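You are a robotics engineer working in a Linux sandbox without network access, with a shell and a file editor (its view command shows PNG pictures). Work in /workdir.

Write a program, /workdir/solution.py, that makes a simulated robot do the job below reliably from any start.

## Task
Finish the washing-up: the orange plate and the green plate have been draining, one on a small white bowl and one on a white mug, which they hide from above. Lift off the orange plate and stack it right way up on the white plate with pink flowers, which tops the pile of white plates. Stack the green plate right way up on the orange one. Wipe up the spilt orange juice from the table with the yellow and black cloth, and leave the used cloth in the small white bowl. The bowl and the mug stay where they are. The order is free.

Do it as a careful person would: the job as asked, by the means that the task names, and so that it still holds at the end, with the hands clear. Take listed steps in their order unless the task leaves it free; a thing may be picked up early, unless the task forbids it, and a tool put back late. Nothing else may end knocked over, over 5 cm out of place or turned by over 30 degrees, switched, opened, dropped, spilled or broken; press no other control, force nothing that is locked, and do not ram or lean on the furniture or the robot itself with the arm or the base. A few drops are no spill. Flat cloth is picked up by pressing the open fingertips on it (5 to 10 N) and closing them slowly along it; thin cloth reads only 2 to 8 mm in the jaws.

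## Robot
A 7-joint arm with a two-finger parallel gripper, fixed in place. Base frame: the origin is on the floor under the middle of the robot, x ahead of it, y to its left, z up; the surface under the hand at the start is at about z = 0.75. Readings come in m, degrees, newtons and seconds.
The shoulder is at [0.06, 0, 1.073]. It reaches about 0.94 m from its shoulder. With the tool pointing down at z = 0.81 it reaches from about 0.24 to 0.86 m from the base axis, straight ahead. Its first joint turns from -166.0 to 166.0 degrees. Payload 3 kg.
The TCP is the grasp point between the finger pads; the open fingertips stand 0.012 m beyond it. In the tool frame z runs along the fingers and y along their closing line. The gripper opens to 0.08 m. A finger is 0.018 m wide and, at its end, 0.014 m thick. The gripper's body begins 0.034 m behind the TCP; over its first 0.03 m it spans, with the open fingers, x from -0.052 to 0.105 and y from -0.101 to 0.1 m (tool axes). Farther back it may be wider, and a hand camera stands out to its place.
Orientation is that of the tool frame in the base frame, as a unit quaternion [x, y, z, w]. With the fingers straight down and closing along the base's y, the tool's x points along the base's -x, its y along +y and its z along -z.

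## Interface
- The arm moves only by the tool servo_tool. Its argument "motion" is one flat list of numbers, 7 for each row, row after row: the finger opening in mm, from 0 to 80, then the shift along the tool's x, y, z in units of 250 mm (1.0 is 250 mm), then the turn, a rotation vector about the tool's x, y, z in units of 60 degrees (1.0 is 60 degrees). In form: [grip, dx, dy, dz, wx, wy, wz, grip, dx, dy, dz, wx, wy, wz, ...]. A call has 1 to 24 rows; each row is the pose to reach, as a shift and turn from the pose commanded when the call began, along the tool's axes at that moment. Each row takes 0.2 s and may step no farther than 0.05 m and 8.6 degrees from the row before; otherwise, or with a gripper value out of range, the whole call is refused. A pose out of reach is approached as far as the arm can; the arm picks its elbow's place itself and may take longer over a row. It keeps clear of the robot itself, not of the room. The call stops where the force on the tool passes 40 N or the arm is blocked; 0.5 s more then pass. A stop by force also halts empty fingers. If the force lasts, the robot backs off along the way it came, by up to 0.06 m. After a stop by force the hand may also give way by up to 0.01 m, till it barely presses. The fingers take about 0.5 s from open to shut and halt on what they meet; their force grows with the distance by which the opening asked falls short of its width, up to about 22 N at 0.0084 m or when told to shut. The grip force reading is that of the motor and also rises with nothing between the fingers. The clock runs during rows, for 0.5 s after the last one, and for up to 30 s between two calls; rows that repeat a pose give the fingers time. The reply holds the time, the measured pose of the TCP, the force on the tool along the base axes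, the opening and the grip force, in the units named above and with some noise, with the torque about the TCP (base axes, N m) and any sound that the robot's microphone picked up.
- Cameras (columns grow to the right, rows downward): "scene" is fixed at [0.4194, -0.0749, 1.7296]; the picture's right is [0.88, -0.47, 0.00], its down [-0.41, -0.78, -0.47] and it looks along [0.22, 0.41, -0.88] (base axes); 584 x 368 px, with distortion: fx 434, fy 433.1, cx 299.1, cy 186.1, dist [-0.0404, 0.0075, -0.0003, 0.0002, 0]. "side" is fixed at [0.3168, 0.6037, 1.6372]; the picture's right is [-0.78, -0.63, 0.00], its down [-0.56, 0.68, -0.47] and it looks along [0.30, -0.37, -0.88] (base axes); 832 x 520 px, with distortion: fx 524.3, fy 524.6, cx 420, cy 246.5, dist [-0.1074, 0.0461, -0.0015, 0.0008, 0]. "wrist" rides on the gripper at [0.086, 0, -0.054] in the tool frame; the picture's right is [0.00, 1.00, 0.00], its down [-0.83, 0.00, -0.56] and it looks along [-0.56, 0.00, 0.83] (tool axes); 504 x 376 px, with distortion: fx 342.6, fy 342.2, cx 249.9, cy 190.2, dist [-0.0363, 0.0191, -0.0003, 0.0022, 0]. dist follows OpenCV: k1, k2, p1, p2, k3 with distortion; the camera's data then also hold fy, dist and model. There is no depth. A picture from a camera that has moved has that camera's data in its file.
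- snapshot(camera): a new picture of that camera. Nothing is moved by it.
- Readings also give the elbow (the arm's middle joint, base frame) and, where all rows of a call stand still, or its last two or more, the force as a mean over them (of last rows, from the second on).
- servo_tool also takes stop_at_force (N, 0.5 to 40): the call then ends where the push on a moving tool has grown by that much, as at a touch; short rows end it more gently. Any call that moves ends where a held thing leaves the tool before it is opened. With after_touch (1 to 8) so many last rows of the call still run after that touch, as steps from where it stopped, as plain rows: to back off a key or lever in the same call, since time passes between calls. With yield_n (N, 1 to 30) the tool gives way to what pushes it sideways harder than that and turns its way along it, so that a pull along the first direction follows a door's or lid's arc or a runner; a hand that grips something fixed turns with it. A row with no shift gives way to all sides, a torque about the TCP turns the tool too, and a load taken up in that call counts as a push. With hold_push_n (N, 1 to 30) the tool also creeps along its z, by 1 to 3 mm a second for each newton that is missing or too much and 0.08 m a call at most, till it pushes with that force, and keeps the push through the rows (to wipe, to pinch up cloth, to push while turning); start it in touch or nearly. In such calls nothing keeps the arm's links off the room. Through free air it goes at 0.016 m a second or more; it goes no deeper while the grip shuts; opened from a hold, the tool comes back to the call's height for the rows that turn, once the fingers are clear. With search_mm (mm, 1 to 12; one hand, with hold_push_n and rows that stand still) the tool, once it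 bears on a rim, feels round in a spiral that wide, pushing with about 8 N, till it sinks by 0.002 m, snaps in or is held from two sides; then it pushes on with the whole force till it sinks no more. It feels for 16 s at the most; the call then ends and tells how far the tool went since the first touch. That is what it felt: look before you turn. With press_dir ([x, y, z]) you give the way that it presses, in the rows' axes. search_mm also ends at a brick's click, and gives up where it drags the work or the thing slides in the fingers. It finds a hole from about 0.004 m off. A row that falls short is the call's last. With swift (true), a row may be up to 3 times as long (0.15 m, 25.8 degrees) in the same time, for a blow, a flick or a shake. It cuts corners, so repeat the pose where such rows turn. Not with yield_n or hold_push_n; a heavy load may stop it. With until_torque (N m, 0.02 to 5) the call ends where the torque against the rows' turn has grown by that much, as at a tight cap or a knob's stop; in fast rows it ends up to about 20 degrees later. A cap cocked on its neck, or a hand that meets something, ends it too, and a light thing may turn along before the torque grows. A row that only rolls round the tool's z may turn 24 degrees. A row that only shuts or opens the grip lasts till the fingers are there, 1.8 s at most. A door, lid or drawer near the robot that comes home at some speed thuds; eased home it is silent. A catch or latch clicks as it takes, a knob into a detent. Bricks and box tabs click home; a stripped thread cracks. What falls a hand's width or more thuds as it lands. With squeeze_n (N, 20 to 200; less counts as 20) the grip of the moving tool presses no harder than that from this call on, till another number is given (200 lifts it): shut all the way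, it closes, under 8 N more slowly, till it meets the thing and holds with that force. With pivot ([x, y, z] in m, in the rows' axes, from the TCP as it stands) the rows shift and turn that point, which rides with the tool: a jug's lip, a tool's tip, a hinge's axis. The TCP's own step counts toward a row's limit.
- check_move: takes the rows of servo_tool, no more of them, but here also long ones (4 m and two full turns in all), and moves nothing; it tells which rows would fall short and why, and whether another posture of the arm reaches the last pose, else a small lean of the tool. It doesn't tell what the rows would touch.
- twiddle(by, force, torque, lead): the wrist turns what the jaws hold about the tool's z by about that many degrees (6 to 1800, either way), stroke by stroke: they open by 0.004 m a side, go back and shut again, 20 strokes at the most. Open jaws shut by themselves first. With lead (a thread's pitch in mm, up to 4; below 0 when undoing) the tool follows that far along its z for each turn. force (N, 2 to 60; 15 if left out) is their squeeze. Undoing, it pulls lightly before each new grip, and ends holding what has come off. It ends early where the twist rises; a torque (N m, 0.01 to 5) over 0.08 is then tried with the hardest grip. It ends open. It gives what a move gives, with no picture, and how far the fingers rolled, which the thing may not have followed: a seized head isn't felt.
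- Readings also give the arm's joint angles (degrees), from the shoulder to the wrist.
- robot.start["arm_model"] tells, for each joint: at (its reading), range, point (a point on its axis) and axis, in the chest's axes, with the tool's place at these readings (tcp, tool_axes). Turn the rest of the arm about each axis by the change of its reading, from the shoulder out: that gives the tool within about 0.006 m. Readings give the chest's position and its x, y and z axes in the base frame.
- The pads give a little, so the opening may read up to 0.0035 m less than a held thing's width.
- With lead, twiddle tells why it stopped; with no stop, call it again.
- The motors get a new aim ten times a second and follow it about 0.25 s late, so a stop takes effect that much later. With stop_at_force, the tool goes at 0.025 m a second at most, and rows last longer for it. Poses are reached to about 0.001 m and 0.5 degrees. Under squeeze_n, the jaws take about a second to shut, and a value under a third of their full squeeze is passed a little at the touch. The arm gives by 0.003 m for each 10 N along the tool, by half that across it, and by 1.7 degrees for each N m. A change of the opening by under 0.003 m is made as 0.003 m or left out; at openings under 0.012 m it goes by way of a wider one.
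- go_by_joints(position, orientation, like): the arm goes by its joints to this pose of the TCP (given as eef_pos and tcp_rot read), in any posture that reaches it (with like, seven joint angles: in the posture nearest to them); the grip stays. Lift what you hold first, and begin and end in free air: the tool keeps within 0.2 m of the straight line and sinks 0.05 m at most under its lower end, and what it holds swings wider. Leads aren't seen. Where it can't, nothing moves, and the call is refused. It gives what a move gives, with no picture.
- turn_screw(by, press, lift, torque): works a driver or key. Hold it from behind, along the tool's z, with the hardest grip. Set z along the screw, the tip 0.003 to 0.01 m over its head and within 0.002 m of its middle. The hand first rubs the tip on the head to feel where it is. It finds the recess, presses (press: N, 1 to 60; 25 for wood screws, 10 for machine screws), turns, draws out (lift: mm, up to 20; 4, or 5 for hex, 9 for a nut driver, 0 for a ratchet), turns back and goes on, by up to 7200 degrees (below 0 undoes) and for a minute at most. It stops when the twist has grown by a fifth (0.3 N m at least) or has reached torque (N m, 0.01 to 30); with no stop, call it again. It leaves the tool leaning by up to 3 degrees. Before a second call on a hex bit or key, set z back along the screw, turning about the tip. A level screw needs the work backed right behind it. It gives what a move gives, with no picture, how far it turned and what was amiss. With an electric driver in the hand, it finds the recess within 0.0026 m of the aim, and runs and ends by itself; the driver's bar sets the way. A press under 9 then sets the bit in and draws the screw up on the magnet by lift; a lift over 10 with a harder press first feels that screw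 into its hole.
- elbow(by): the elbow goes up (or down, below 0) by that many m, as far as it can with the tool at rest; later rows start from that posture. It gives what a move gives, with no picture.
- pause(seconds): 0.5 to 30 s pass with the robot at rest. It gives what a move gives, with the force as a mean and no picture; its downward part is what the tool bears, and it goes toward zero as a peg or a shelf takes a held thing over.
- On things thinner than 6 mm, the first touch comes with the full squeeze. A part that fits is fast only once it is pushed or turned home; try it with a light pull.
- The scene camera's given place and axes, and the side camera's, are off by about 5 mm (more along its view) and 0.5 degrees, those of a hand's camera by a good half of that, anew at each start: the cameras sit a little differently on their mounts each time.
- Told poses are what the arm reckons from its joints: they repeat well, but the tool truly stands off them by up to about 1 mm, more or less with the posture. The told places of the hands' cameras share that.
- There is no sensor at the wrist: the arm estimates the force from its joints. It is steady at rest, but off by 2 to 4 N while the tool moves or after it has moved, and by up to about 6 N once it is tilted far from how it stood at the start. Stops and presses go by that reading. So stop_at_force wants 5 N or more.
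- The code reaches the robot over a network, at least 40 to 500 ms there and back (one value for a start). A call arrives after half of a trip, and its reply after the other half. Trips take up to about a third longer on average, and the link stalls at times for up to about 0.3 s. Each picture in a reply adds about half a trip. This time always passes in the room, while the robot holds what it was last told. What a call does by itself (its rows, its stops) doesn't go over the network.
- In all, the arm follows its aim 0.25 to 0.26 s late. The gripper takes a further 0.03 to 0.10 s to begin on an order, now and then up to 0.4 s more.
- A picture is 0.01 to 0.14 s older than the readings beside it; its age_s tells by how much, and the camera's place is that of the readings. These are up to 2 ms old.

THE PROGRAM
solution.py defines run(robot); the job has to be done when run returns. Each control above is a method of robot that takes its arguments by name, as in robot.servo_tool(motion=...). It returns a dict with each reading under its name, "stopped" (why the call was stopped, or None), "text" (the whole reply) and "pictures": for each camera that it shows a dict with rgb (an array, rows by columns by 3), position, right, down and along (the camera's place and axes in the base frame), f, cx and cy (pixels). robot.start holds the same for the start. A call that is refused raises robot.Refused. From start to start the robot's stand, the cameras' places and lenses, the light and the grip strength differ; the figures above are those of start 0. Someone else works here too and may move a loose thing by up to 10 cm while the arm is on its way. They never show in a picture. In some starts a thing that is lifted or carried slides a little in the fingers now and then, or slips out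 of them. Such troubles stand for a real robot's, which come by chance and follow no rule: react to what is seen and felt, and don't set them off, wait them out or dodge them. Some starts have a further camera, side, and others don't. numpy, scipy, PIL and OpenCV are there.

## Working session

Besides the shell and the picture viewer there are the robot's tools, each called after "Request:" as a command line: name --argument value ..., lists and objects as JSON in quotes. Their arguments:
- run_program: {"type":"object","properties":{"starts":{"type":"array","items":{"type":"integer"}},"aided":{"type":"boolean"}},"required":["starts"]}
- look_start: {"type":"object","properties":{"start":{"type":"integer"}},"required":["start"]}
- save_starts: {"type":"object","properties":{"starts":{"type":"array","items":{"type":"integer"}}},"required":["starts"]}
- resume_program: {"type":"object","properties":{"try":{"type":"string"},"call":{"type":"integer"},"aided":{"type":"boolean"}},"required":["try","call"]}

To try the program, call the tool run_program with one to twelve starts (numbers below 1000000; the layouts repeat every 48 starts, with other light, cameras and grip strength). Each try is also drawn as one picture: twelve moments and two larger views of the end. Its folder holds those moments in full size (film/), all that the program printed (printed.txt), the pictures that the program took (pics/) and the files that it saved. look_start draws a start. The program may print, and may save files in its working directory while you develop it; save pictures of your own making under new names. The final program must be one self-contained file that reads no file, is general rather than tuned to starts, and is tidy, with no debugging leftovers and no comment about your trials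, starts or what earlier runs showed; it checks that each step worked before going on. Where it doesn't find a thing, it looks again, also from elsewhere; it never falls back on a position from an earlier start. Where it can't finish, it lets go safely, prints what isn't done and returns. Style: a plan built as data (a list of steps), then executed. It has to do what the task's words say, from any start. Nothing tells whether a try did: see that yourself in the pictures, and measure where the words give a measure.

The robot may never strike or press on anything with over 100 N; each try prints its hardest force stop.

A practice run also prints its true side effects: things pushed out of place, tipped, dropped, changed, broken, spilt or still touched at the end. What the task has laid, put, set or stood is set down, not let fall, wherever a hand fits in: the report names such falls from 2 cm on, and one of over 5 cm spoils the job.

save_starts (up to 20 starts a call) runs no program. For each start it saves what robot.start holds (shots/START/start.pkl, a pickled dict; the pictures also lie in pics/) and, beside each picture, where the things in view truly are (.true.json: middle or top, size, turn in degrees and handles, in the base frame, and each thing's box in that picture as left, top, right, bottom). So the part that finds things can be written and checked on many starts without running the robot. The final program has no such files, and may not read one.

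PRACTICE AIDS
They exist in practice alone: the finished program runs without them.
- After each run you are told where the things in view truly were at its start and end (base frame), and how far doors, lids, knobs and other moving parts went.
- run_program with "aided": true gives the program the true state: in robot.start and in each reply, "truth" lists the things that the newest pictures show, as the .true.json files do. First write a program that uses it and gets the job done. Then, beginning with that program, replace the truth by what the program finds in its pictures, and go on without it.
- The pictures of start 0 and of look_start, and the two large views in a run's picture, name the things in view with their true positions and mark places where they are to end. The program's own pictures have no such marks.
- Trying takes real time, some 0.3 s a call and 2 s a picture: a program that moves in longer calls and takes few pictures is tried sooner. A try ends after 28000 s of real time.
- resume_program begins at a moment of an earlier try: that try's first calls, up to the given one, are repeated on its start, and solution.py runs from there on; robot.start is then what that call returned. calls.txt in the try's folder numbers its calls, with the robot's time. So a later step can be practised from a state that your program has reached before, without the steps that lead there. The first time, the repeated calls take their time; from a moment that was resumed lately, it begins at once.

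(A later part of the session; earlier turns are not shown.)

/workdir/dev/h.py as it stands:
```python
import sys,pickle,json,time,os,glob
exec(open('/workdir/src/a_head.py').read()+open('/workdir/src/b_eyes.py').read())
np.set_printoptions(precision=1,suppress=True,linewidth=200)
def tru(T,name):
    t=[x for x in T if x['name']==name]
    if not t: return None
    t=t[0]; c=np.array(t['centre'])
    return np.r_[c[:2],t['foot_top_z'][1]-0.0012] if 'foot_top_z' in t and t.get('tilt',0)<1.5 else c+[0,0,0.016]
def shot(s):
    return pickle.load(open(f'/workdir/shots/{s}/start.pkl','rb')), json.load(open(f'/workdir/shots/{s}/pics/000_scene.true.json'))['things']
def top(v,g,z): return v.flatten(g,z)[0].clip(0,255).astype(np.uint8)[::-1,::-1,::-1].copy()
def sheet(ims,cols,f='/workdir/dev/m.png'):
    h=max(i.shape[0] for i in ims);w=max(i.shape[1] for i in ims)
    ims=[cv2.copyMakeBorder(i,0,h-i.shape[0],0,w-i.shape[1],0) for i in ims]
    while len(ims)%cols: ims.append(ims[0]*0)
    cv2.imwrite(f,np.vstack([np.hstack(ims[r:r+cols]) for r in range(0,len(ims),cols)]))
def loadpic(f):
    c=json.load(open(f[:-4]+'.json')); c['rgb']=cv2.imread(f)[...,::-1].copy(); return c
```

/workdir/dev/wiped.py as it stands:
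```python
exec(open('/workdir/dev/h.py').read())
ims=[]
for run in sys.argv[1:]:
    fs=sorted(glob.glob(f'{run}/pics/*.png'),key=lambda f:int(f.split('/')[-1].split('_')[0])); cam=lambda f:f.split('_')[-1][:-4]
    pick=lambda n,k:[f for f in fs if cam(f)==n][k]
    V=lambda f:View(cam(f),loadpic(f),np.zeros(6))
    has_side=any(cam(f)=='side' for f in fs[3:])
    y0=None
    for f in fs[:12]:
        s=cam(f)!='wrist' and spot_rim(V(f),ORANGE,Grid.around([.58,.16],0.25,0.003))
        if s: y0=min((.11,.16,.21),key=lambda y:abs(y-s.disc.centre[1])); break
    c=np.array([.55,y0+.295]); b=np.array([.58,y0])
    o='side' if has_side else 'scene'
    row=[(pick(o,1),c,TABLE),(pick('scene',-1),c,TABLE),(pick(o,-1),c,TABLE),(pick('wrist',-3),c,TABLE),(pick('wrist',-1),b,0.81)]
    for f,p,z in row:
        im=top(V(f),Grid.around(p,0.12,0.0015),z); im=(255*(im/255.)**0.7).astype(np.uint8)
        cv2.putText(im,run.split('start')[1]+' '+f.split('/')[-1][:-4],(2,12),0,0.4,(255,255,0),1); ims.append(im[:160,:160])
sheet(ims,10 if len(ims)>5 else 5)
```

Request:
run_program --starts '[43,44,45,46,47,16]'

```text
start 43: the program ran to its end; ended at 241 s after 152 calls; force stops 0; side effects: none; picture: runs/018_start43/film.png
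truly, at the start (base frame, m): plastic plate middle [0.58, 0.16, 0.819], turned -90.0 degrees; flowered plate middle [0.886, 0.211, 0.802], turned -90.0 degrees; ribbed plate middle [0.39, 0.3, 0.847], turned -90.0 degrees; microfibre cloth middle [0.715, 0.463, 0.768], its own corners [[0.607, 0.496, 0.755], [0.715, 0.46, 0.753], [0.763, 0.423, 0.753], [0.717, 0.46, 0.791]], 31% lying open; cereal bowl middle [0.58, 0.16, 0.784], turned -90.0 degrees; enamel mug middle [0.39, 0.285, 0.79], turned -90.0 degrees; hanging loop middle [0.754, 0.395, 0.753]
truly, at the end (base frame, m): plastic plate middle [0.884, 0.215, 0.814], turned -43.0 degrees; flowered plate middle [0.885, 0.213, 0.802], turned -90.0 degrees; ribbed plate middle [0.887, 0.213, 0.821], turned -67.0 degrees; microfibre cloth middle [0.571, 0.162, 0.794], its own corners [[0.627, 0.19, 0.783], [0.592, 0.14, 0.801], [0.573, 0.177, 0.76], [0.59, 0.133, 0.765]], 18% lying open; cereal bowl middle [0.58, 0.16, 0.784], turned -90.0 degrees; hanging loop middle [0.58, 0.157, 0.761]; enamel mug middle [0.39, 0.285, 0.79], turned -90.0 degrees; tumbler middle [0.61, -0.075, 0.796], turned -90.0 degrees; tumbler middle [0.622, -0.168, 0.796], turned -90.0 degrees
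truly, parts that move: room door turns from 0 (shut) to 85 (open) degrees: 0 at the start, 0 to 0 on the way, 0 at the end
Not yet (wipe up the juice with the cloth): it doesn't look done.
Not yet (leave the cloth in the white bowl): it doesn't look done.
The washing-up is finished.

start 44: the program ran to its end; ended at 236 s after 155 calls; force stops 0; side effects: none; picture: runs/018_start44/film.png
truly, at the start (base frame, m): plastic plate middle [0.58, 0.16, 0.819], turned -90.0 degrees; flowered plate middle [0.886, 0.212, 0.802], turned -90.0 degrees; ribbed plate middle [0.39, 0.3, 0.847], turned -90.0 degrees; microfibre cloth middle [0.715, 0.464, 0.768], its own corners [[0.606, 0.496, 0.755], [0.715, 0.46, 0.753], [0.763, 0.423, 0.753], [0.717, 0.46, 0.791]], 31% lying open; cereal bowl middle [0.58, 0.16, 0.784], turned -90.0 degrees; tumbler middle [0.61, -0.075, 0.796], turned -90.0 degrees; enamel mug middle [0.39, 0.285, 0.79], turned -90.0 degrees; tumbler middle [0.622, -0.168, 0.796], turned -90.0 degrees
truly, at the end (base frame, m): plastic plate middle [0.884, 0.214, 0.814], turned -45.0 degrees; flowered plate middle [0.886, 0.212, 0.802], turned -90.0 degrees; ribbed plate middle [0.889, 0.215, 0.821], turned -67.0 degrees; microfibre cloth middle [0.579, 0.167, 0.794], its own corners [[0.57, 0.138, 0.761], [0.582, 0.18, 0.829], [0.603, 0.153, 0.78], [0.597, 0.188, 0.76]], 16% lying open; cereal bowl middle [0.58, 0.16, 0.784], turned -90.0 degrees; hanging loop middle [0.585, 0.14, 0.77]; enamel mug middle [0.39, 0.285, 0.79], turned -90.0 degrees; tumbler middle [0.61, -0.075, 0.796], turned -90.0 degrees; tumbler middle [0.622, -0.168, 0.796], turned -90.0 degrees
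truly, parts that move: room door turns from 0 (shut) to 85 (open) degrees: 0 at the start, 0 to 0 on the way, 0 at the end
Not yet (wipe up the juice with the cloth): it doesn't look done.
Not yet (leave the cloth in the white bowl): it doesn't look done.
The washing-up is finished.

start 45: the program ran to its end; ended at 302 s after 181 calls; force stops 0; side effects: none; picture: runs/018_start45/film.png
truly, at the start (base frame, m): plastic plate middle [0.58, 0.16, 0.819], turned -90.0 degrees; flowered plate middle [0.886, 0.211, 0.802], turned -90.0 degrees; ribbed plate middle [0.39, 0.3, 0.847], turned -90.0 degrees; microfibre cloth middle [0.715, 0.463, 0.768], its own corners [[0.607, 0.496, 0.755], [0.715, 0.46, 0.753], [0.763, 0.423, 0.753], [0.717, 0.46, 0.791]], 31% lying open; cereal bowl middle [0.58, 0.16, 0.784], turned -90.0 degrees; enamel mug middle [0.39, 0.285, 0.79], turned -90.0 degrees; tumbler middle [0.61, -0.075, 0.796], turned -90.0 degrees
truly, at the end (base frame, m): plastic plate middle [0.884, 0.215, 0.814], turned -44.0 degrees; flowered plate middle [0.886, 0.212, 0.802], turned -90.0 degrees; ribbed plate middle [0.884, 0.217, 0.821], turned -68.0 degrees; microfibre cloth middle [0.573, 0.159, 0.793], its own corners [[0.603, 0.191, 0.775], [0.554, 0.153, 0.803], [0.623, 0.18, 0.792], [0.559, 0.11, 0.786]], 17% lying open; cereal bowl middle [0.58, 0.16, 0.784], turned -90.0 degrees; enamel mug middle [0.39, 0.285, 0.79], turned -90.0 degrees; tumbler middle [0.61, -0.075, 0.796], turned -90.0 degrees
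truly, parts that move: room door turns from 0 (shut) to 85 (open) degrees: 0 at the start, 0 to 0 on the way, 0 at the end
Not yet (wipe up the juice with the cloth): it doesn't look done.
Not yet (leave the cloth in the white bowl): it doesn't look done.
The washing-up is finished.

start 46: the program ran to its end; ended at 309 s after 181 calls; force stops 0; side effects: none; picture: runs/018_start46/film.png
truly, at the start (base frame, m): plastic plate middle [0.58, 0.16, 0.819], turned -90.0 degrees; flowered plate middle [0.886, 0.211, 0.802], turned -90.0 degrees; ribbed plate middle [0.39, 0.3, 0.847], turned -90.0 degrees; microfibre cloth middle [0.715, 0.463, 0.768], its own corners [[0.607, 0.496, 0.755], [0.715, 0.46, 0.753], [0.763, 0.423, 0.753], [0.717, 0.46, 0.791]], 31% lying open; enamel mug middle [0.39, 0.285, 0.79], turned -90.0 degrees
truly, at the end (base frame, m): plastic plate middle [0.885, 0.215, 0.815], turned -45.0 degrees; flowered plate middle [0.886, 0.212, 0.802], turned -90.0 degrees; ribbed plate middle [0.89, 0.215, 0.821], turned -67.0 degrees; microfibre cloth middle [0.578, 0.161, 0.791], its own corners [[0.6, 0.139, 0.761], [0.582, 0.17, 0.815], [0.592, 0.116, 0.774], [0.621, 0.182, 0.773]], 18% lying open; cereal bowl middle [0.58, 0.16, 0.784], turned -90.0 degrees; enamel mug middle [0.39, 0.285, 0.79], turned -90.0 degrees; tumbler middle [0.61, -0.075, 0.796], turned -90.0 degrees; tumbler middle [0.622, -0.168, 0.796], turned -90.0 degrees
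truly, parts that move: room door turns from 0 (shut) to 85 (open) degrees: 0 at the start, 0 to 0 on the way, 0 at the end
Not yet (wipe up the juice with the cloth): it doesn't look done.
Not yet (leave the cloth in the white bowl): it doesn't look done.
The washing-up is finished.

start 47: the program ran to its end; ended at 304 s after 181 calls; force stops 0; side effects: none; picture: runs/018_start47/film.png
truly, at the start (base frame, m): plastic plate middle [0.58, 0.16, 0.819], turned -90.0 degrees; flowered plate middle [0.886, 0.212, 0.802], turned -90.0 degrees; ribbed plate middle [0.39, 0.3, 0.847], turned -90.0 degrees; microfibre cloth middle [0.715, 0.464, 0.768], its own corners [[0.606, 0.496, 0.755], [0.715, 0.46, 0.753], [0.763, 0.423, 0.753], [0.717, 0.46, 0.791]], 31% lying open; enamel mug middle [0.39, 0.285, 0.79], turned -90.0 degrees; tumbler middle [0.61, -0.075, 0.796], turned -90.0 degrees; tumbler middle [0.622, -0.168, 0.796], turned -90.0 degrees
truly, at the end (base frame, m): plastic plate middle [0.885, 0.215, 0.814], turned -44.0 degrees; flowered plate middle [0.886, 0.212, 0.802], turned -90.0 degrees; ribbed plate middle [0.89, 0.214, 0.821], turned -68.0 degrees; microfibre cloth middle [0.577, 0.156, 0.794], its own corners [[0.572, 0.16, 0.773], [0.575, 0.152, 0.819], [0.584, 0.189, 0.769], [0.606, 0.176, 0.761]], 17% lying open; cereal bowl middle [0.58, 0.157, 0.784], turned -90.0 degrees; enamel mug middle [0.39, 0.285, 0.79], turned -90.0 degrees; tumbler middle [0.61, -0.075, 0.796], turned -90.0 degrees; tumbler middle [0.622, -0.168, 0.796], turned -90.0 degrees
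truly, parts that move: room door turns from 0 (shut) to 85 (open) degrees: 0 at the start, 0 to 0 on the way, 0 at the end
Not yet (wipe up the juice with the cloth): it doesn't look done.
Not yet (leave the cloth in the white bowl): it doesn't look done.
The washing-up is finished.

start 16: the program ran to its end; ended at 240 s after 152 calls; force stops 0; side effects: none; picture: runs/018_start16/film.png
truly, at the start (base frame, m): plastic plate middle [0.58, 0.21, 0.819], turned -90.0 degrees; flowered plate middle [0.886, 0.262, 0.802], turned -90.0 degrees; ribbed plate middle [0.39, 0.35, 0.847], turned -90.0 degrees; microfibre cloth middle [0.715, 0.514, 0.768], its own corners [[0.606, 0.546, 0.755], [0.715, 0.51, 0.753], [0.763, 0.473, 0.753], [0.717, 0.51, 0.791]], 31% lying open; tumbler middle [0.61, -0.025, 0.796], turned -90.0 degrees; tumbler middle [0.622, -0.118, 0.796], turned -90.0 degrees
truly, at the end (base frame, m): plastic plate middle [0.885, 0.265, 0.814], turned -47.0 degrees; flowered plate middle [0.886, 0.262, 0.802], turned -90.0 degrees; ribbed plate middle [0.888, 0.264, 0.82], turned -66.0 degrees; microfibre cloth middle [0.579, 0.208, 0.791], its own corners [[0.535, 0.174, 0.788], [0.585, 0.207, 0.815], [0.553, 0.192, 0.761], [0.567, 0.197, 0.761]], 17% lying open; cereal bowl middle [0.581, 0.209, 0.784], turned -90.0 degrees; hanging loop middle [0.563, 0.174, 0.772]; enamel mug middle [0.39, 0.335, 0.79], turned -90.0 degrees; tumbler middle [0.61, -0.025, 0.796], turned -90.0 degrees; tumbler middle [0.622, -0.118, 0.796], turned -90.0 degrees
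truly, parts that move: room door turns from 0 (shut) to 85 (open) degrees: 0 at the start, 0 to 0 on the way, 0 at the end
Not yet (wipe up the juice with the cloth): it doesn't look done.
Not yet (leave the cloth in the white bowl): it doesn't look done.
The washing-up is finished.
```

```bash
cd /workdir && cat dev/build.sh && dev/build.sh && wc -l solution.py && python dev/wiped.py runs/018_start*
```

```text
#!/bin/bash
# usage: build.sh [extra dev files]   (no args = final file)
cd /workdir; cat src/a_head.py src/b_eyes.py src/c_arm.py src/d_kitchen.py src/e_plan.py "$@" > solution.py; python -c "import solution" && wc -l solution.py
1198 solution.py
1198 solution.py
```

```bash
cd /workdir && cat src/a_head.py src/b_eyes.py
```

```text
"""Finish the washing-up: stack two draining plates, wipe up the juice, put the cloth in the bowl.

Eyes finds things in the pictures, Arm moves the robot, Kitchen joins the two into skills, and
run() works through a plan of steps, each of which is checked by looking.  Units: m, degrees, N.
"""
from contextlib import suppress
from dataclasses import dataclass, field
from itertools import combinations
from typing import Callable

import cv2
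import numpy as np
from scipy import ndimage
from scipy.optimize import least_squares
from scipy.spatial.transform import Rotation

TABLE = 0.75
FREE_AIR = 0.98                         # at this height the hand clears everything on the table
OPEN = 0.08
UP = np.array([0.0, 0.0, 1.0])


class Trouble(Exception):
    """A step can't go on as it is; the text says why."""


def unit(vector):
    return vector / np.linalg.norm(vector)


def heading(azimuth):
    return np.array([np.cos(np.radians(azimuth)), np.sin(np.radians(azimuth)), 0.0])


def azimuth_of(vector):
    return np.degrees(np.arctan2(vector[1], vector[0]))


def wrap(angle):
    return (angle + 180) % 360 - 180


def apart(a, b):
    """Horizontal distance between two points."""
    return float(np.hypot(a[0] - b[0], a[1] - b[1]))


def turn(rotvec):
    return cv2.Rodrigues(np.asarray(rotvec, float))[0]


# ---------------------------------------------------------------------------------- the things

def channels(rgb):
    return np.moveaxis(np.asarray(rgb, np.float32) + 6, -1, 0)


def orange_tone(rgb):
    r, g, b = channels(rgb)
    return np.log(np.maximum(r - 0.25 * g - 0.3 * b, 0) + 15)


def green_tone(rgb):
    r, g, b = channels(rgb)
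    return 2 * np.log(g / np.maximum(r, 1.3 * b)) + 0.3 * np.log(g)


def white_tone(rgb):
    return np.log(channels(rgb).min(axis=0) + 10)


def is_orange(rgb):
    r, g, b = channels(rgb)
    return (r > np.minimum(1.22 * g, 250)) & (g > b) & (r > 1.25 * b) & (r > 60)


def is_green(rgb):
    r, g, b = channels(rgb)
    return (g > 1.05 * r) & (g > 1.35 * b) & (g > 35)


def is_white(rgb):
    c = channels(rgb)
    return (c.min(axis=0) > 0.62 * c.max(axis=0)) & (c.max(axis=0) > 50)


@dataclass(frozen=True)
class Kind:
    """A sort of round thing: its shape and how its rim stands out in a picture."""
    name: str
    radius: float
    height: float
    tone: Callable = white_tone         # high on the thing, low around it
    colour: Callable = is_white
    slope: float = 0.0                  # of a plate's rim
    seat: float = 0.0                   # rim above the rim that bears it, when stacked
    flowers: float = 0.0                # radius of the ring of flowers that marks it
    raised: float = 0.1                 # how far above the table its foot may stand
    support: float = 0.5                # share of its rim that has to show
    drift: float = 0.0                  # how far it slides on from the fingers as they let go


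ORANGE = Kind("orange plate", 0.1105, 0.0335, orange_tone, is_orange, slope=16.5, seat=0.010, drift=-0.003)
GREEN = Kind("green plate", 0.098, 0.033, green_tone, is_green, slope=29.0, seat=0.007, drift=0.005)
FLOWERED = Kind("flowered plate", 0.095, 0.035, slope=20.0, flowers=0.0728)
BOWL = Kind("white bowl", 0.0745, 0.0665, raised=0.0, support=0.65)
LIP = 0.0012                            # half the thickness of a rim
FLOWER_DEPTH = 0.008                    # the flowers lie this far below their plate's rim


@dataclass(eq=False)
class Disc:
    """The rim of a round thing; pose holds its middle and the x and y of its normal."""
    kind: Kind
    pose: np.ndarray
    spread: np.ndarray = field(default_factory=lambda: np.array([0.03, 0.03, 0.03, 0.1, 0.1]))

    def __post_init__(self):
        self.pose = np.array(self.pose, float)
        self.guess = self.pose.copy()

    @property
    def centre(self):
        return self.pose[:3].copy()

    @property
    def normal(self):
        return unit(np.array([*self.pose[3:], 1.0]))

    @property
    def tilt(self):
        return np.degrees(np.arccos(self.normal[2]))

    def inward(self, azimuth):
        """The direction in the rim's plane that points along this azimuth."""
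        flat = heading(azimuth)
        return unit(flat - UP * (flat[:2] @ self.pose[3:]))

    def ring(self, angles, radius, sunk=0.0):
        n, a = self.normal, self.inward(0)
        b = np.array([n[1] * a[2] - n[2] * a[1], n[2] * a[0] - n[0] * a[2], n[0] * a[1] - n[1] * a[0]])
        return self.pose[:3] - sunk * n + radius * (np.outer(np.cos(angles), a) + np.outer(np.sin(angles), b))


@dataclass
class Patch:
    """A flat blob on or near the table."""
    centre: np.ndarray
    radius: float
    area: float


# -------------------------------------------------------------------------------------- seeing

class Grid:
    """A map seen from above: rows run along x, columns along y."""

    def __init__(self, middle=(0.65, 0.0), half=(0.5, 0.85), cell=0.003):
        self.cell = cell
        self.x, self.y = np.meshgrid(*(np.arange(m - h, m + h, cell) for m, h in zip(middle, half)),
                                     indexing="ij")

    @classmethod
    def around(cls, point, half, cell=0.002):
        return cls(point[:2], (half, half), cell)

    def points(self, z):
        return np.stack([self.x, self.y, np.full_like(self.x, z)], -1)

    def place(self, row, column, z):
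        return np.array([self.x[0, 0] + row * self.cell, self.y[0, 0] + column * self.cell, z])

    def distance(self, point):
        return np.hypot(self.x - point[0], self.y - point[1])

    def brush(self, width):
        size = 2 * int(width / self.cell / 2) + 1
        return cv2.getStructuringElement(cv2.MORPH_ELLIPSE, (size, size))

    def blur(self, image, sigma):
        return cv2.GaussianBlur(np.asarray(image, np.float32), (0, 0), sigma / self.cell)

    def share(self, mask, radius):
        """For each cell, the share of the circle round it that the mask fills."""
        circle = self.brush(2 * radius)
        return cv2.filter2D(mask.astype(np.float32), -1, circle / circle.sum())

    def opened(self, mask, width):
        return cv2.morphologyEx(mask.astype(np.uint8), cv2.MORPH_OPEN, self.brush(width)) > 0

    def closed(self, mask, width):
        return cv2.morphologyEx(mask.astype(np.uint8), cv2.MORPH_CLOSE, self.brush(width)) > 0

    def grown(self, mask, width):
        return cv2.dilate(mask.astype(np.uint8), self.brush(2 * width)) > 0

    def blobs(self, mask, least, most):
        """The mask's connected parts with an area between least and most, largest first."""
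        count, labels, stats, _ = cv2.connectedComponentsWithStats(mask.astype(np.uint8))
        area = stats[:, cv2.CC_STAT_AREA] * self.cell ** 2
        return [labels == k for k in sorted(range(1, count), key=lambda k: -area[k]) if least < area[k] < most]

    def patch(self, blob, z):
        centre = np.array([self.x[blob].mean(), self.y[blob].mean(), z])
        return Patch(centre, self.distance(centre)[blob].max(), blob.sum() * self.cell ** 2)


class View:
    """One picture.  mount is its camera's error (shift, turn), which Eyes estimates in place."""

    def __init__(self, camera, picture, mount):
        self.camera, self.mount = camera, mount
        self.rgb = np.asarray(picture["rgb"], np.float32)
        self.position = np.asarray(picture["position"], float)
        self.axes = np.column_stack([picture[k] for k in ("right", "down", "along")])
        self.focal = np.array([picture["f"], picture.get("fy", picture["f"])])
        self.middle = np.array([picture["cx"], picture["cy"]])
        self.dist = picture.get("dist", np.zeros(5))

    def project(self, points):
        """Pixels of base-frame points; far outside the picture for those out of its view."""
        local = ((points - self.position) @ self.axes - self.mount[:3]) @ turn(self.mount[3:])
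        depth = np.maximum(local[..., 2], 1e-3)
        x, y = np.clip(local[..., 0] / depth, -1.5, 1.5), np.clip(local[..., 1] / depth, -1.5, 1.5)
        k1, k2, p1, p2, k3 = self.dist
        r = np.minimum(x * x + y * y, 1.5)
        gain = 1 + r * (k1 + r * (k2 + r * k3))
        bent = np.stack([x * gain + 2 * p1 * x * y + p2 * (r + 2 * x * x),
                         y * gain + 2 * p2 * x * y + p1 * (r + 2 * y * y)], -1)
        return np.where(local[..., 2:] > 0.02, bent * self.focal + self.middle, -1e4)

    def scale(self, points):
        """Pixels per metre at these points."""
        return self.focal[0] / np.maximum((points - self.position) @ self.axes[:, 2], 0.02)

    def shows(self, pixels):
        height, width = self.rgb.shape[:2]
        u, v = pixels[..., 0], pixels[..., 1]
        inside = (u > 1) & (u < width - 2) & (v > 1) & (v < height - 2)
        if self.camera == "wrist":      # the fingers fill the bottom of the hand camera's picture
            inside &= v < self.middle[1] + 0.24 * self.focal[1]
        return inside

    def sample(self, pixels):
        pixels = pixels.astype(np.float32)
        return cv2.remap(self.rgb, pixels[..., 0], pixels[..., 1], cv2.INTER_LINEAR,
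                         borderMode=cv2.BORDER_REPLICATE)

    def flatten(self, grid, z):
        """The picture as a map of the plane at height z, and which cells of it are in view."""
        pixels = self.project(grid.points(z))
        return self.sample(pixels), self.shows(pixels)

    def hidden_by(self, discs, grid, z):
        """Cells of the plane at height z that lie behind one of the discs."""
        hidden = np.zeros(grid.x.shape, bool)
        for disc in discs:
            share = (self.position[2] - z) / max(self.position[2] - disc.centre[2], 0.01)
            behind = self.position + (disc.centre - self.position) * share
            hidden |= grid.distance(behind) < disc.kind.radius * share + 0.012
            hidden |= grid.distance(disc.centre) < disc.kind.radius * 0.7
        return hidden


@dataclass
class Sighting:
    """Points in one picture that lie on a disc's rim, or on its ring of flowers."""
    view: View
    disc: Disc
    angles: np.ndarray
    pixels: np.ndarray
    outward: np.ndarray
    support: float                      # share of the ring that was found

    @staticmethod
    def outline(view, disc, angles):
        """Where the ring should show at these angles, and its outward normals in the picture."""
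        kind = disc.kind
        shape = (kind.flowers, FLOWER_DEPTH) if kind.flowers else (kind.radius - LIP, 0.0)
        points = disc.ring(angles, *shape)
        pixels = view.project(points)
        along = view.project(disc.ring(angles + 0.01, *shape)) - pixels
        outward = np.column_stack([-along[:, 1], along[:, 0]]) / (np.hypot(*along.T)[:, None] + 1e-9)
        return pixels + outward * (0 if kind.flowers else LIP) * view.scale(points)[:, None], outward

    def misses(self):
        """Weighted distances from the ring; many points of one rim share their errors."""
        pixels, _ = self.outline(self.view, self.disc, self.angles)
        miss = ((pixels - self.pixels) * self.outward).sum(axis=1)
        noise = 0.3 + 0.0005 * self.view.scale(self.disc.pose[:3])
        miss = np.sign(miss) * np.sqrt(2 * np.log1p(0.5 * (miss / noise) ** 2))
        return miss * min(1.0, np.sqrt(14 / len(miss)))


def settle(sightings, mounts=None):
    """Fit the sighted discs, and the given cameras' mounts, to the pictures.  Returns the misfit."""
    blocks = [(disc.pose, disc.guess, disc.spread) for disc in {s.disc: None for s in sightings}]
    for camera, mount in (mounts or {}).items():
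        spread = np.array([0.005, 0.005, 0.008, 0.009, 0.009, 0.009]) * (0.6 if camera == "wrist" else 1)
        blocks.append((mount, 0.0, spread))
    cuts = np.cumsum([len(value) for value, _, _ in blocks])[:-1]

    def residuals(x):
        for (value, guess, spread), part in zip(blocks, np.split(x, cuts)):
            value[:] = guess + spread * part
        return np.concatenate([x] + [s.misses() for s in sightings])

    start = np.concatenate([(value - guess) / spread for value, guess, spread in blocks])
    fit = least_squares(residuals, start, method="lm", ftol=1e-4, xtol=1e-4)
    return float((residuals(fit.x) ** 2).sum())


def trace_rim(view, disc, reaches=(0.010, 0.005, 0.003)):
    """Pull the disc onto the rim that the picture shows near it; None if there is no such rim."""
    angles = np.linspace(0, 2 * np.pi, 96, endpoint=False)
    for reach in reaches:
        pixels, outward = Sighting.outline(view, disc, angles)
        span = max(2.5, reach * min(view.scale(disc.centre), 2000))
        steps = np.arange(-span - 3, span + 3.01, 0.5)
        lines = pixels[:, None] + steps[None, :, None] * outward[:, None]
        rgb = ndimage.gaussian_filter1d(view.sample(lines), 1.6, axis=1)
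        change = np.linalg.norm(np.gradient(rgb, axis=1), axis=2) / (rgb.mean(axis=2) + 60)
        falls = np.gradient(disc.kind.tone(rgb), axis=1) < 0
        own = np.roll(disc.kind.colour(rgb), 4, axis=1)
        score = (change * falls * own * np.exp(-0.5 * (steps / span) ** 2))[:, 6:-6]
        best, rows = score.argmax(axis=1) + 6, np.arange(len(angles))
        found = (score.max(axis=1) > 0.025) & view.shows(pixels)
        if found.sum() < 20:
            return None
        near = best[:, None] + np.arange(-3, 4)
        weight = np.linalg.norm(np.gradient(rgb, axis=1), axis=2)[rows[:, None], near] ** 2 + 1e-9
        edges = pixels + outward * ((weight * steps[near]).sum(axis=1) / weight.sum(axis=1))[:, None]
        sighting = Sighting(view, disc, angles[found], edges[found], outward[found], 0.0)
        settle([sighting])
    miss = ((Sighting.outline(view, disc, angles)[0] - edges) * outward).sum(axis=1)
    found &= abs(miss) < 0.6 + 0.0008 * view.scale(disc.centre)
    if found.sum() < 20:
        return None
    return Sighting(view, disc, angles[found], edges[found], outward[found], found.mean())


def guess_rim(view, kind, grid):
    """The score and middle of the best level rim of this kind, over all heights where it could be."""
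    span = np.arange(-round(kind.radius / grid.cell) - 4, round(kind.radius / grid.cell) + 5) * grid.cell
    dx, dy = np.meshgrid(span, span, indexing="ij")
    out = np.hypot(dx, dy) + 1e-9
    ring = np.exp(-0.5 * ((out - kind.radius) / 0.003) ** 2)
    ring /= ring.sum()
    guesses = []
    for z in TABLE + kind.height + np.arange(0, kind.raised + 0.001, 0.02):
        rgb, shown = view.flatten(grid, z)
        gx, gy = np.gradient(grid.blur(kind.tone(rgb), 0.003), grid.cell)
        length = (np.hypot(gx, gy) + 15) / np.maximum(shown, 1e-6)
        score = -cv2.filter2D(gx / length, -1, ring * dx / out, borderType=cv2.BORDER_CONSTANT)
        score -= cv2.filter2D(gy / length, -1, ring * dy / out, borderType=cv2.BORDER_CONSTANT)
        score *= np.minimum(grid.share(kind.colour(rgb) & shown, 0.9 * kind.radius) / 0.6, 1)
        guesses.append((score.max(), grid.place(*np.unravel_index(score.argmax(), score.shape), z)))
    return max(guesses, key=lambda guess: guess[0])


def spot_rim(view, kind, grid):
    score, centre = guess_rim(view, kind, grid)
    sighting = score > 0.17 and trace_rim(view, Disc(kind, [*centre, 0, 0]))
    return sighting if sighting and sighting.support > kind.support else None


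def spot_leaning(views, earlier, kind):
    """Sightings of a plate that leans on something.  Two leans fit each view, so the others decide."""
    wide, tries = np.array([0.03, 0.03, 0.03, 0.25, 0.25]), [[]]
    for view in views:
        score, centre = guess_rim(view, kind, Grid())
        for azimuth in range(0, 360, 60) if score > 0.1 else ():
            disc = Disc(kind, [*centre, *(0.45 * heading(azimuth)[:2])], wide)
            sighting = trace_rim(view, disc, (0.03, 0.02, 0.01, 0.005, 0.003))
            if sighting and sighting.support > kind.support and disc.tilt < 50:
                others = [trace_rim(other, Disc(kind, disc.pose), (0.02, 0.01, 0.005, 0.003))
                          for other in views + earlier if other is not view]
                tries.append([sighting] + [s for s in others if s and s.support > kind.support])
    return max(tries, key=lambda seen: sum(s.support for s in seen))


def spot_flowers(view, kind, grid):
    """Search the grid for three pink flowers evenly spaced round a smooth white middle."""
    z = TABLE + kind.height + kind.raised / 3
    rgb, shown = view.flatten(grid, z)
    r, g, b = channels(rgb)
    pink = (np.minimum(r, 1.25 * b) - g) / (g + 60)
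    pink = grid.blur(pink, 0.004) - grid.blur(pink, 0.012)
    white = grid.blur(is_white(rgb), 0.015)
    rough = grid.blur(abs(np.log(g / grid.blur(g, 0.005))), 0.01)
    peaks = np.argwhere((pink == ndimage.maximum_filter(pink, 9)) & (pink > 0.012) & (white > 0.55) & shown)
    peaks = peaks[np.argsort(-pink[tuple(peaks.T)])[:50]]
    if len(peaks) < 3:
        return None
    trios = np.array(list(combinations(peaks, 3)))
    sides = np.linalg.norm(trios - np.roll(trios, 1, axis=1), axis=2) * grid.cell
    middles = tuple(trios.mean(axis=1).astype(int).T)
    pinks = pink[trios[..., 0], trios[..., 1]]
    fits = (abs(sides.mean(axis=1) / kind.flowers / np.sqrt(3) - 1) < 0.17) & (np.ptp(sides, axis=1) < 0.011)
    fits &= (grid.share(shown & ~is_white(rgb), 0.09)[middles] < 0.04) & (rough[middles] < 0.07)
    strength = fits * (pinks.min(axis=1) > 0.3 * pinks.max(axis=1)) * pinks.min(axis=1)
    if strength.max() < 0.025:
        return None
    places = []
    for peak in map(tuple, trios[strength.argmax()]):
        weight = np.maximum(pink - 0.4 * pink[peak], 0) * (grid.distance(grid.place(*peak, z)) < 0.012)
        places.append(grid.place(*ndimage.center_of_mass(weight), z))
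    places = np.array(places)
    disc = Disc(kind, [*(places.mean(axis=0) + UP * FLOWER_DEPTH), 0, 0], np.array([0.03] * 3 + [0.015] * 2))
    angles = np.radians([azimuth_of(place - disc.centre) for place in places])
    outward = Sighting.outline(view, disc, angles)[1]
    sighting = Sighting(view, disc, angles, view.project(places), outward, 1.0)
    settle([sighting])
    return sighting


def table_shades(view, grid, z, discs):
    """A map's brightness, yellowness and lack of blue against the lit table top, and its usable cells."""
    rgb, shown = view.flatten(grid, z)
    shown &= ~view.hidden_by(discs, grid, z)
    r, g, b = np.log(channels(grid.blur(rgb, 0.002)))
    shades = np.stack([g, g - r, g - b])
    brown = shown & (r - g > 0.3) & (g - b > 0.1) & (g - b < 0.9)
    if brown.sum() < 200:
        return shades, np.zeros_like(shown)
    lit = brown & (r > np.percentile(r[brown], 70) - 0.25)
    return shades - np.median(shades[:, lit], axis=1)[:, None, None], shown


def juice_map(view, grid, discs):
    """How much lighter and yellower than the table each cell is, and which show table or juice."""
    (bright, yellow, no_blue), shown = table_shades(view, grid, TABLE, discs)
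    tone = cv2.morphologyEx(bright + 1.5 * yellow, cv2.MORPH_OPEN, grid.brush(0.016))
    shadow = bright < -0.3
    table = (yellow > -0.12) & (yellow < np.where(shadow, 0.38, 0.24)) & (shadow | (abs(no_blue) < 0.4))
    return tone, yellow, table & shown


def spot_spill(view, grid, discs):
    """The largest smooth, table-coloured blob that stands out from the table all round it."""
    tone, _, table = juice_map(view, grid, discs)
    light = np.log(channels(view.flatten(grid, TABLE)[0])[1])
    rough = abs(light - grid.blur(light, 0.004))
    found = []
    for level in np.arange(0.0, 0.6, 0.06):
        for blob in grid.blobs(grid.opened(tone > level, 0.03), 0.002, 0.03):
            margin = grid.grown(blob, 0.022) & ~grid.grown(blob, 0.008)
            contrast = np.percentile(tone[blob], 25) - np.percentile(tone[margin], 75)
            on_table = table[margin].mean() > 0.7 and table[blob].mean() > 0.33
            if contrast > 0.14 and on_table and np.median(rough[blob]) < 0.035:
                found.append((min(contrast, 0.3) * blob.sum(), grid.patch(blob, TABLE)))
    return max(found, key=lambda pair: pair[0])[1] if found else None


def spot_remains(view, grid, discs, spill):
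    """The share of a spill's place that the view shows, and the patch of juice that is left there."""
    tone, yellow, table = juice_map(view, grid, discs)
    place = grid.distance(spill.centre) < spill.radius + 0.01
    wet = grid.opened(place & table & (tone > 0.18) & (yellow > 0.05), 0.009)
    return table[place].mean(), grid.patch(wet, TABLE) if wet.any() else None


def yellow_map(view, grid, z, discs):
    (bright, yellow, no_blue), shown = table_shades(view, grid, z, discs)
    return shown & (yellow > np.where(bright < -0.3, 0.42, 0.3)) & (yellow < 0.75) & (no_blue > 0.45)


def spot_cloth(view, grid, discs):
    """The largest yellow blob that has a black hem or lies in the bowl."""
    bowls, plates = [d for d in discs if d.kind is BOWL], [d for d in discs if d.kind is not BOWL]
    z = TABLE + 0.025
    yellow = grid.opened(yellow_map(view, grid, z, plates), 0.008)
    dark = channels(view.flatten(grid, z)[0]).max(axis=0) < 90
    in_bowl = view.hidden_by(bowls, grid, z)
    for blob in grid.blobs(grid.closed(yellow, 0.03), 0.0015, 0.06):
        hem = grid.grown(blob, 0.012) & ~yellow
        if in_bowl[blob].mean() > 0.7:
            return Patch(bowls[0].centre, BOWL.radius, blob.sum() * grid.cell ** 2)
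        if dark[hem].mean() > 0.25:
            return grid.patch(ndimage.binary_fill_holes(blob), z)
    return None


def spot_overhang(view, bowl):
    """The areas of yellow cloth within a bowl's rim and of any cloth round it."""
    grid, z = Grid.around(bowl.centre, 0.3, 0.003), bowl.centre[2] - 0.01
    rgb, shown = view.flatten(grid, z)
    r, g, b = channels(grid.blur(rgb, 0.002))
    yellow = yellow_map(view, grid, z, ())
    black = shown & (r < 1.15 * b) & (g < 1.2 * b) & (b < 0.5 * np.percentile(b, 99))
    distance = grid.distance(bowl.centre) - bowl.kind.radius
    outside = grid.opened((yellow | black) & (distance > 0.005) & (distance < 0.07), 0.012)
    return (yellow & (distance < 0)).sum() * grid.cell ** 2, outside.sum() * grid.cell ** 2


class Eyes:
    """Takes pictures and keeps all sightings, so that the cameras correct each other's mounts."""

    def __init__(self, robot):
        self.robot = robot
        self.mounts = {camera: np.zeros(6) for camera in robot.start["pictures"]}
        self.sightings = []
        self.misfit = 0.0
        self.discs = {}

    def look(self):
        return [View(camera, self.robot.snapshot(camera=camera)["pictures"][camera], mount)
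                for camera, mount in self.mounts.items()]

    def find(self, kind, views):
        """The disc of this kind as the views show it now, or None."""
        spot = spot_flowers if kind.flowers else spot_rim
        known = self.discs.get(kind)
        seen = []
        if known and not kind.flowers and known.tilt < 12:
            seen = [trace_rim(view, Disc(kind, known.pose)) for view in views]
            seen = [s for s in seen if s and s.support > 0.6]
        for grid in ([Grid.around(known.centre, 0.25, 0.003)] if known else []) + [Grid()]:
            seen = seen or [s for s in (spot(view, kind, grid) for view in views) if s]
        if kind.seat and (not seen or max(s.disc.tilt for s in seen) > 12):
            earlier = [s.view for s in self.sightings if s.disc is known]
            seen = spot_leaning(views, earlier[-2:], kind) or seen
        in_place = [s for s in seen if known and apart(s.disc.centre, known.centre) < 0.02]
        return self.record(in_place if kind.flowers and in_place else seen) if seen else None

    def record(self, seen):
        """Take in simultaneous sightings of one thing, as a new disc if it has moved."""
        lead = max(seen, key=lambda s: s.support + (s.view.camera == "wrist"))
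        seen = [s for s in seen if apart(s.disc.centre, lead.disc.centre) < 0.05]
        fresh, known = lead.disc, self.discs.get(lead.disc.kind)
        shift = apart(known.centre, fresh.centre) if known else np.inf
        choices = [known, fresh] if shift < 0.04 else [fresh]
        if known and all(s.view.camera != "wrist" for s in seen):
            # From afar, heights and small shifts are unsure: a thing is taken to keep its height.
            fresh.guess[2], fresh.spread[2] = known.centre[2], 0.003
            choices = [known] if shift < 0.02 else choices
        values = list(self.mounts.values()) + [s.disc.pose for s in self.sightings] + [c.pose for c in choices]
        before = [value.copy() for value in values]
        for disc in choices:
            for sighting in seen:
                sighting.disc = disc
            misfit = settle(self.sightings + seen, self.mounts)
            if misfit - self.misfit < 15 + 14 * len(seen):
                self.sightings, self.misfit = self.sightings + seen, misfit
                break
            for value, old in zip(values, before):
                value[:] = old
        self.discs[disc.kind] = disc
        return disc

    def patch(self, spot, views):
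        """The largest patch that spot finds, unless one fixed camera alone sees it against the hand's."""
        found = [(spot(view, Grid(), self.discs.values()), view) for view in views]
        wrist = next(view for view in views if view.camera == "wrist")
        for patch in sorted((patch for patch, _ in found if patch), key=lambda patch: -patch.area):
            same = [(p, view) for p, view in found if p and apart(p.centre, patch.centre) < 0.04]
            if len(same) > 1 or same[0][1] is wrist or not wrist.shows(wrist.project(patch.centre)):
                whole = [p for p, _ in same if p.area > 0.75 * patch.area]
                return Patch(np.mean([p.centre for p in whole], axis=0), patch.radius, patch.area)
        return None

    def follow(self, guess, views):
        """Refine a disc whose place is nearly known, without keeping the sightings."""
        seen = [trace_rim(view, Disc(guess.kind, guess.pose, guess.spread), (0.016, 0.008, 0.004, 0.003))
                for view in views]
        seen = [s for s in seen if s and s.support > 0.3]
        if not seen:
            return None
        disc = Disc(guess.kind, guess.pose, guess.spread)
        disc.pose[:] = max(seen, key=lambda s: s.support).disc.pose
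        for sighting in seen:
            sighting.disc = disc
        settle(seen)
        return disc
```

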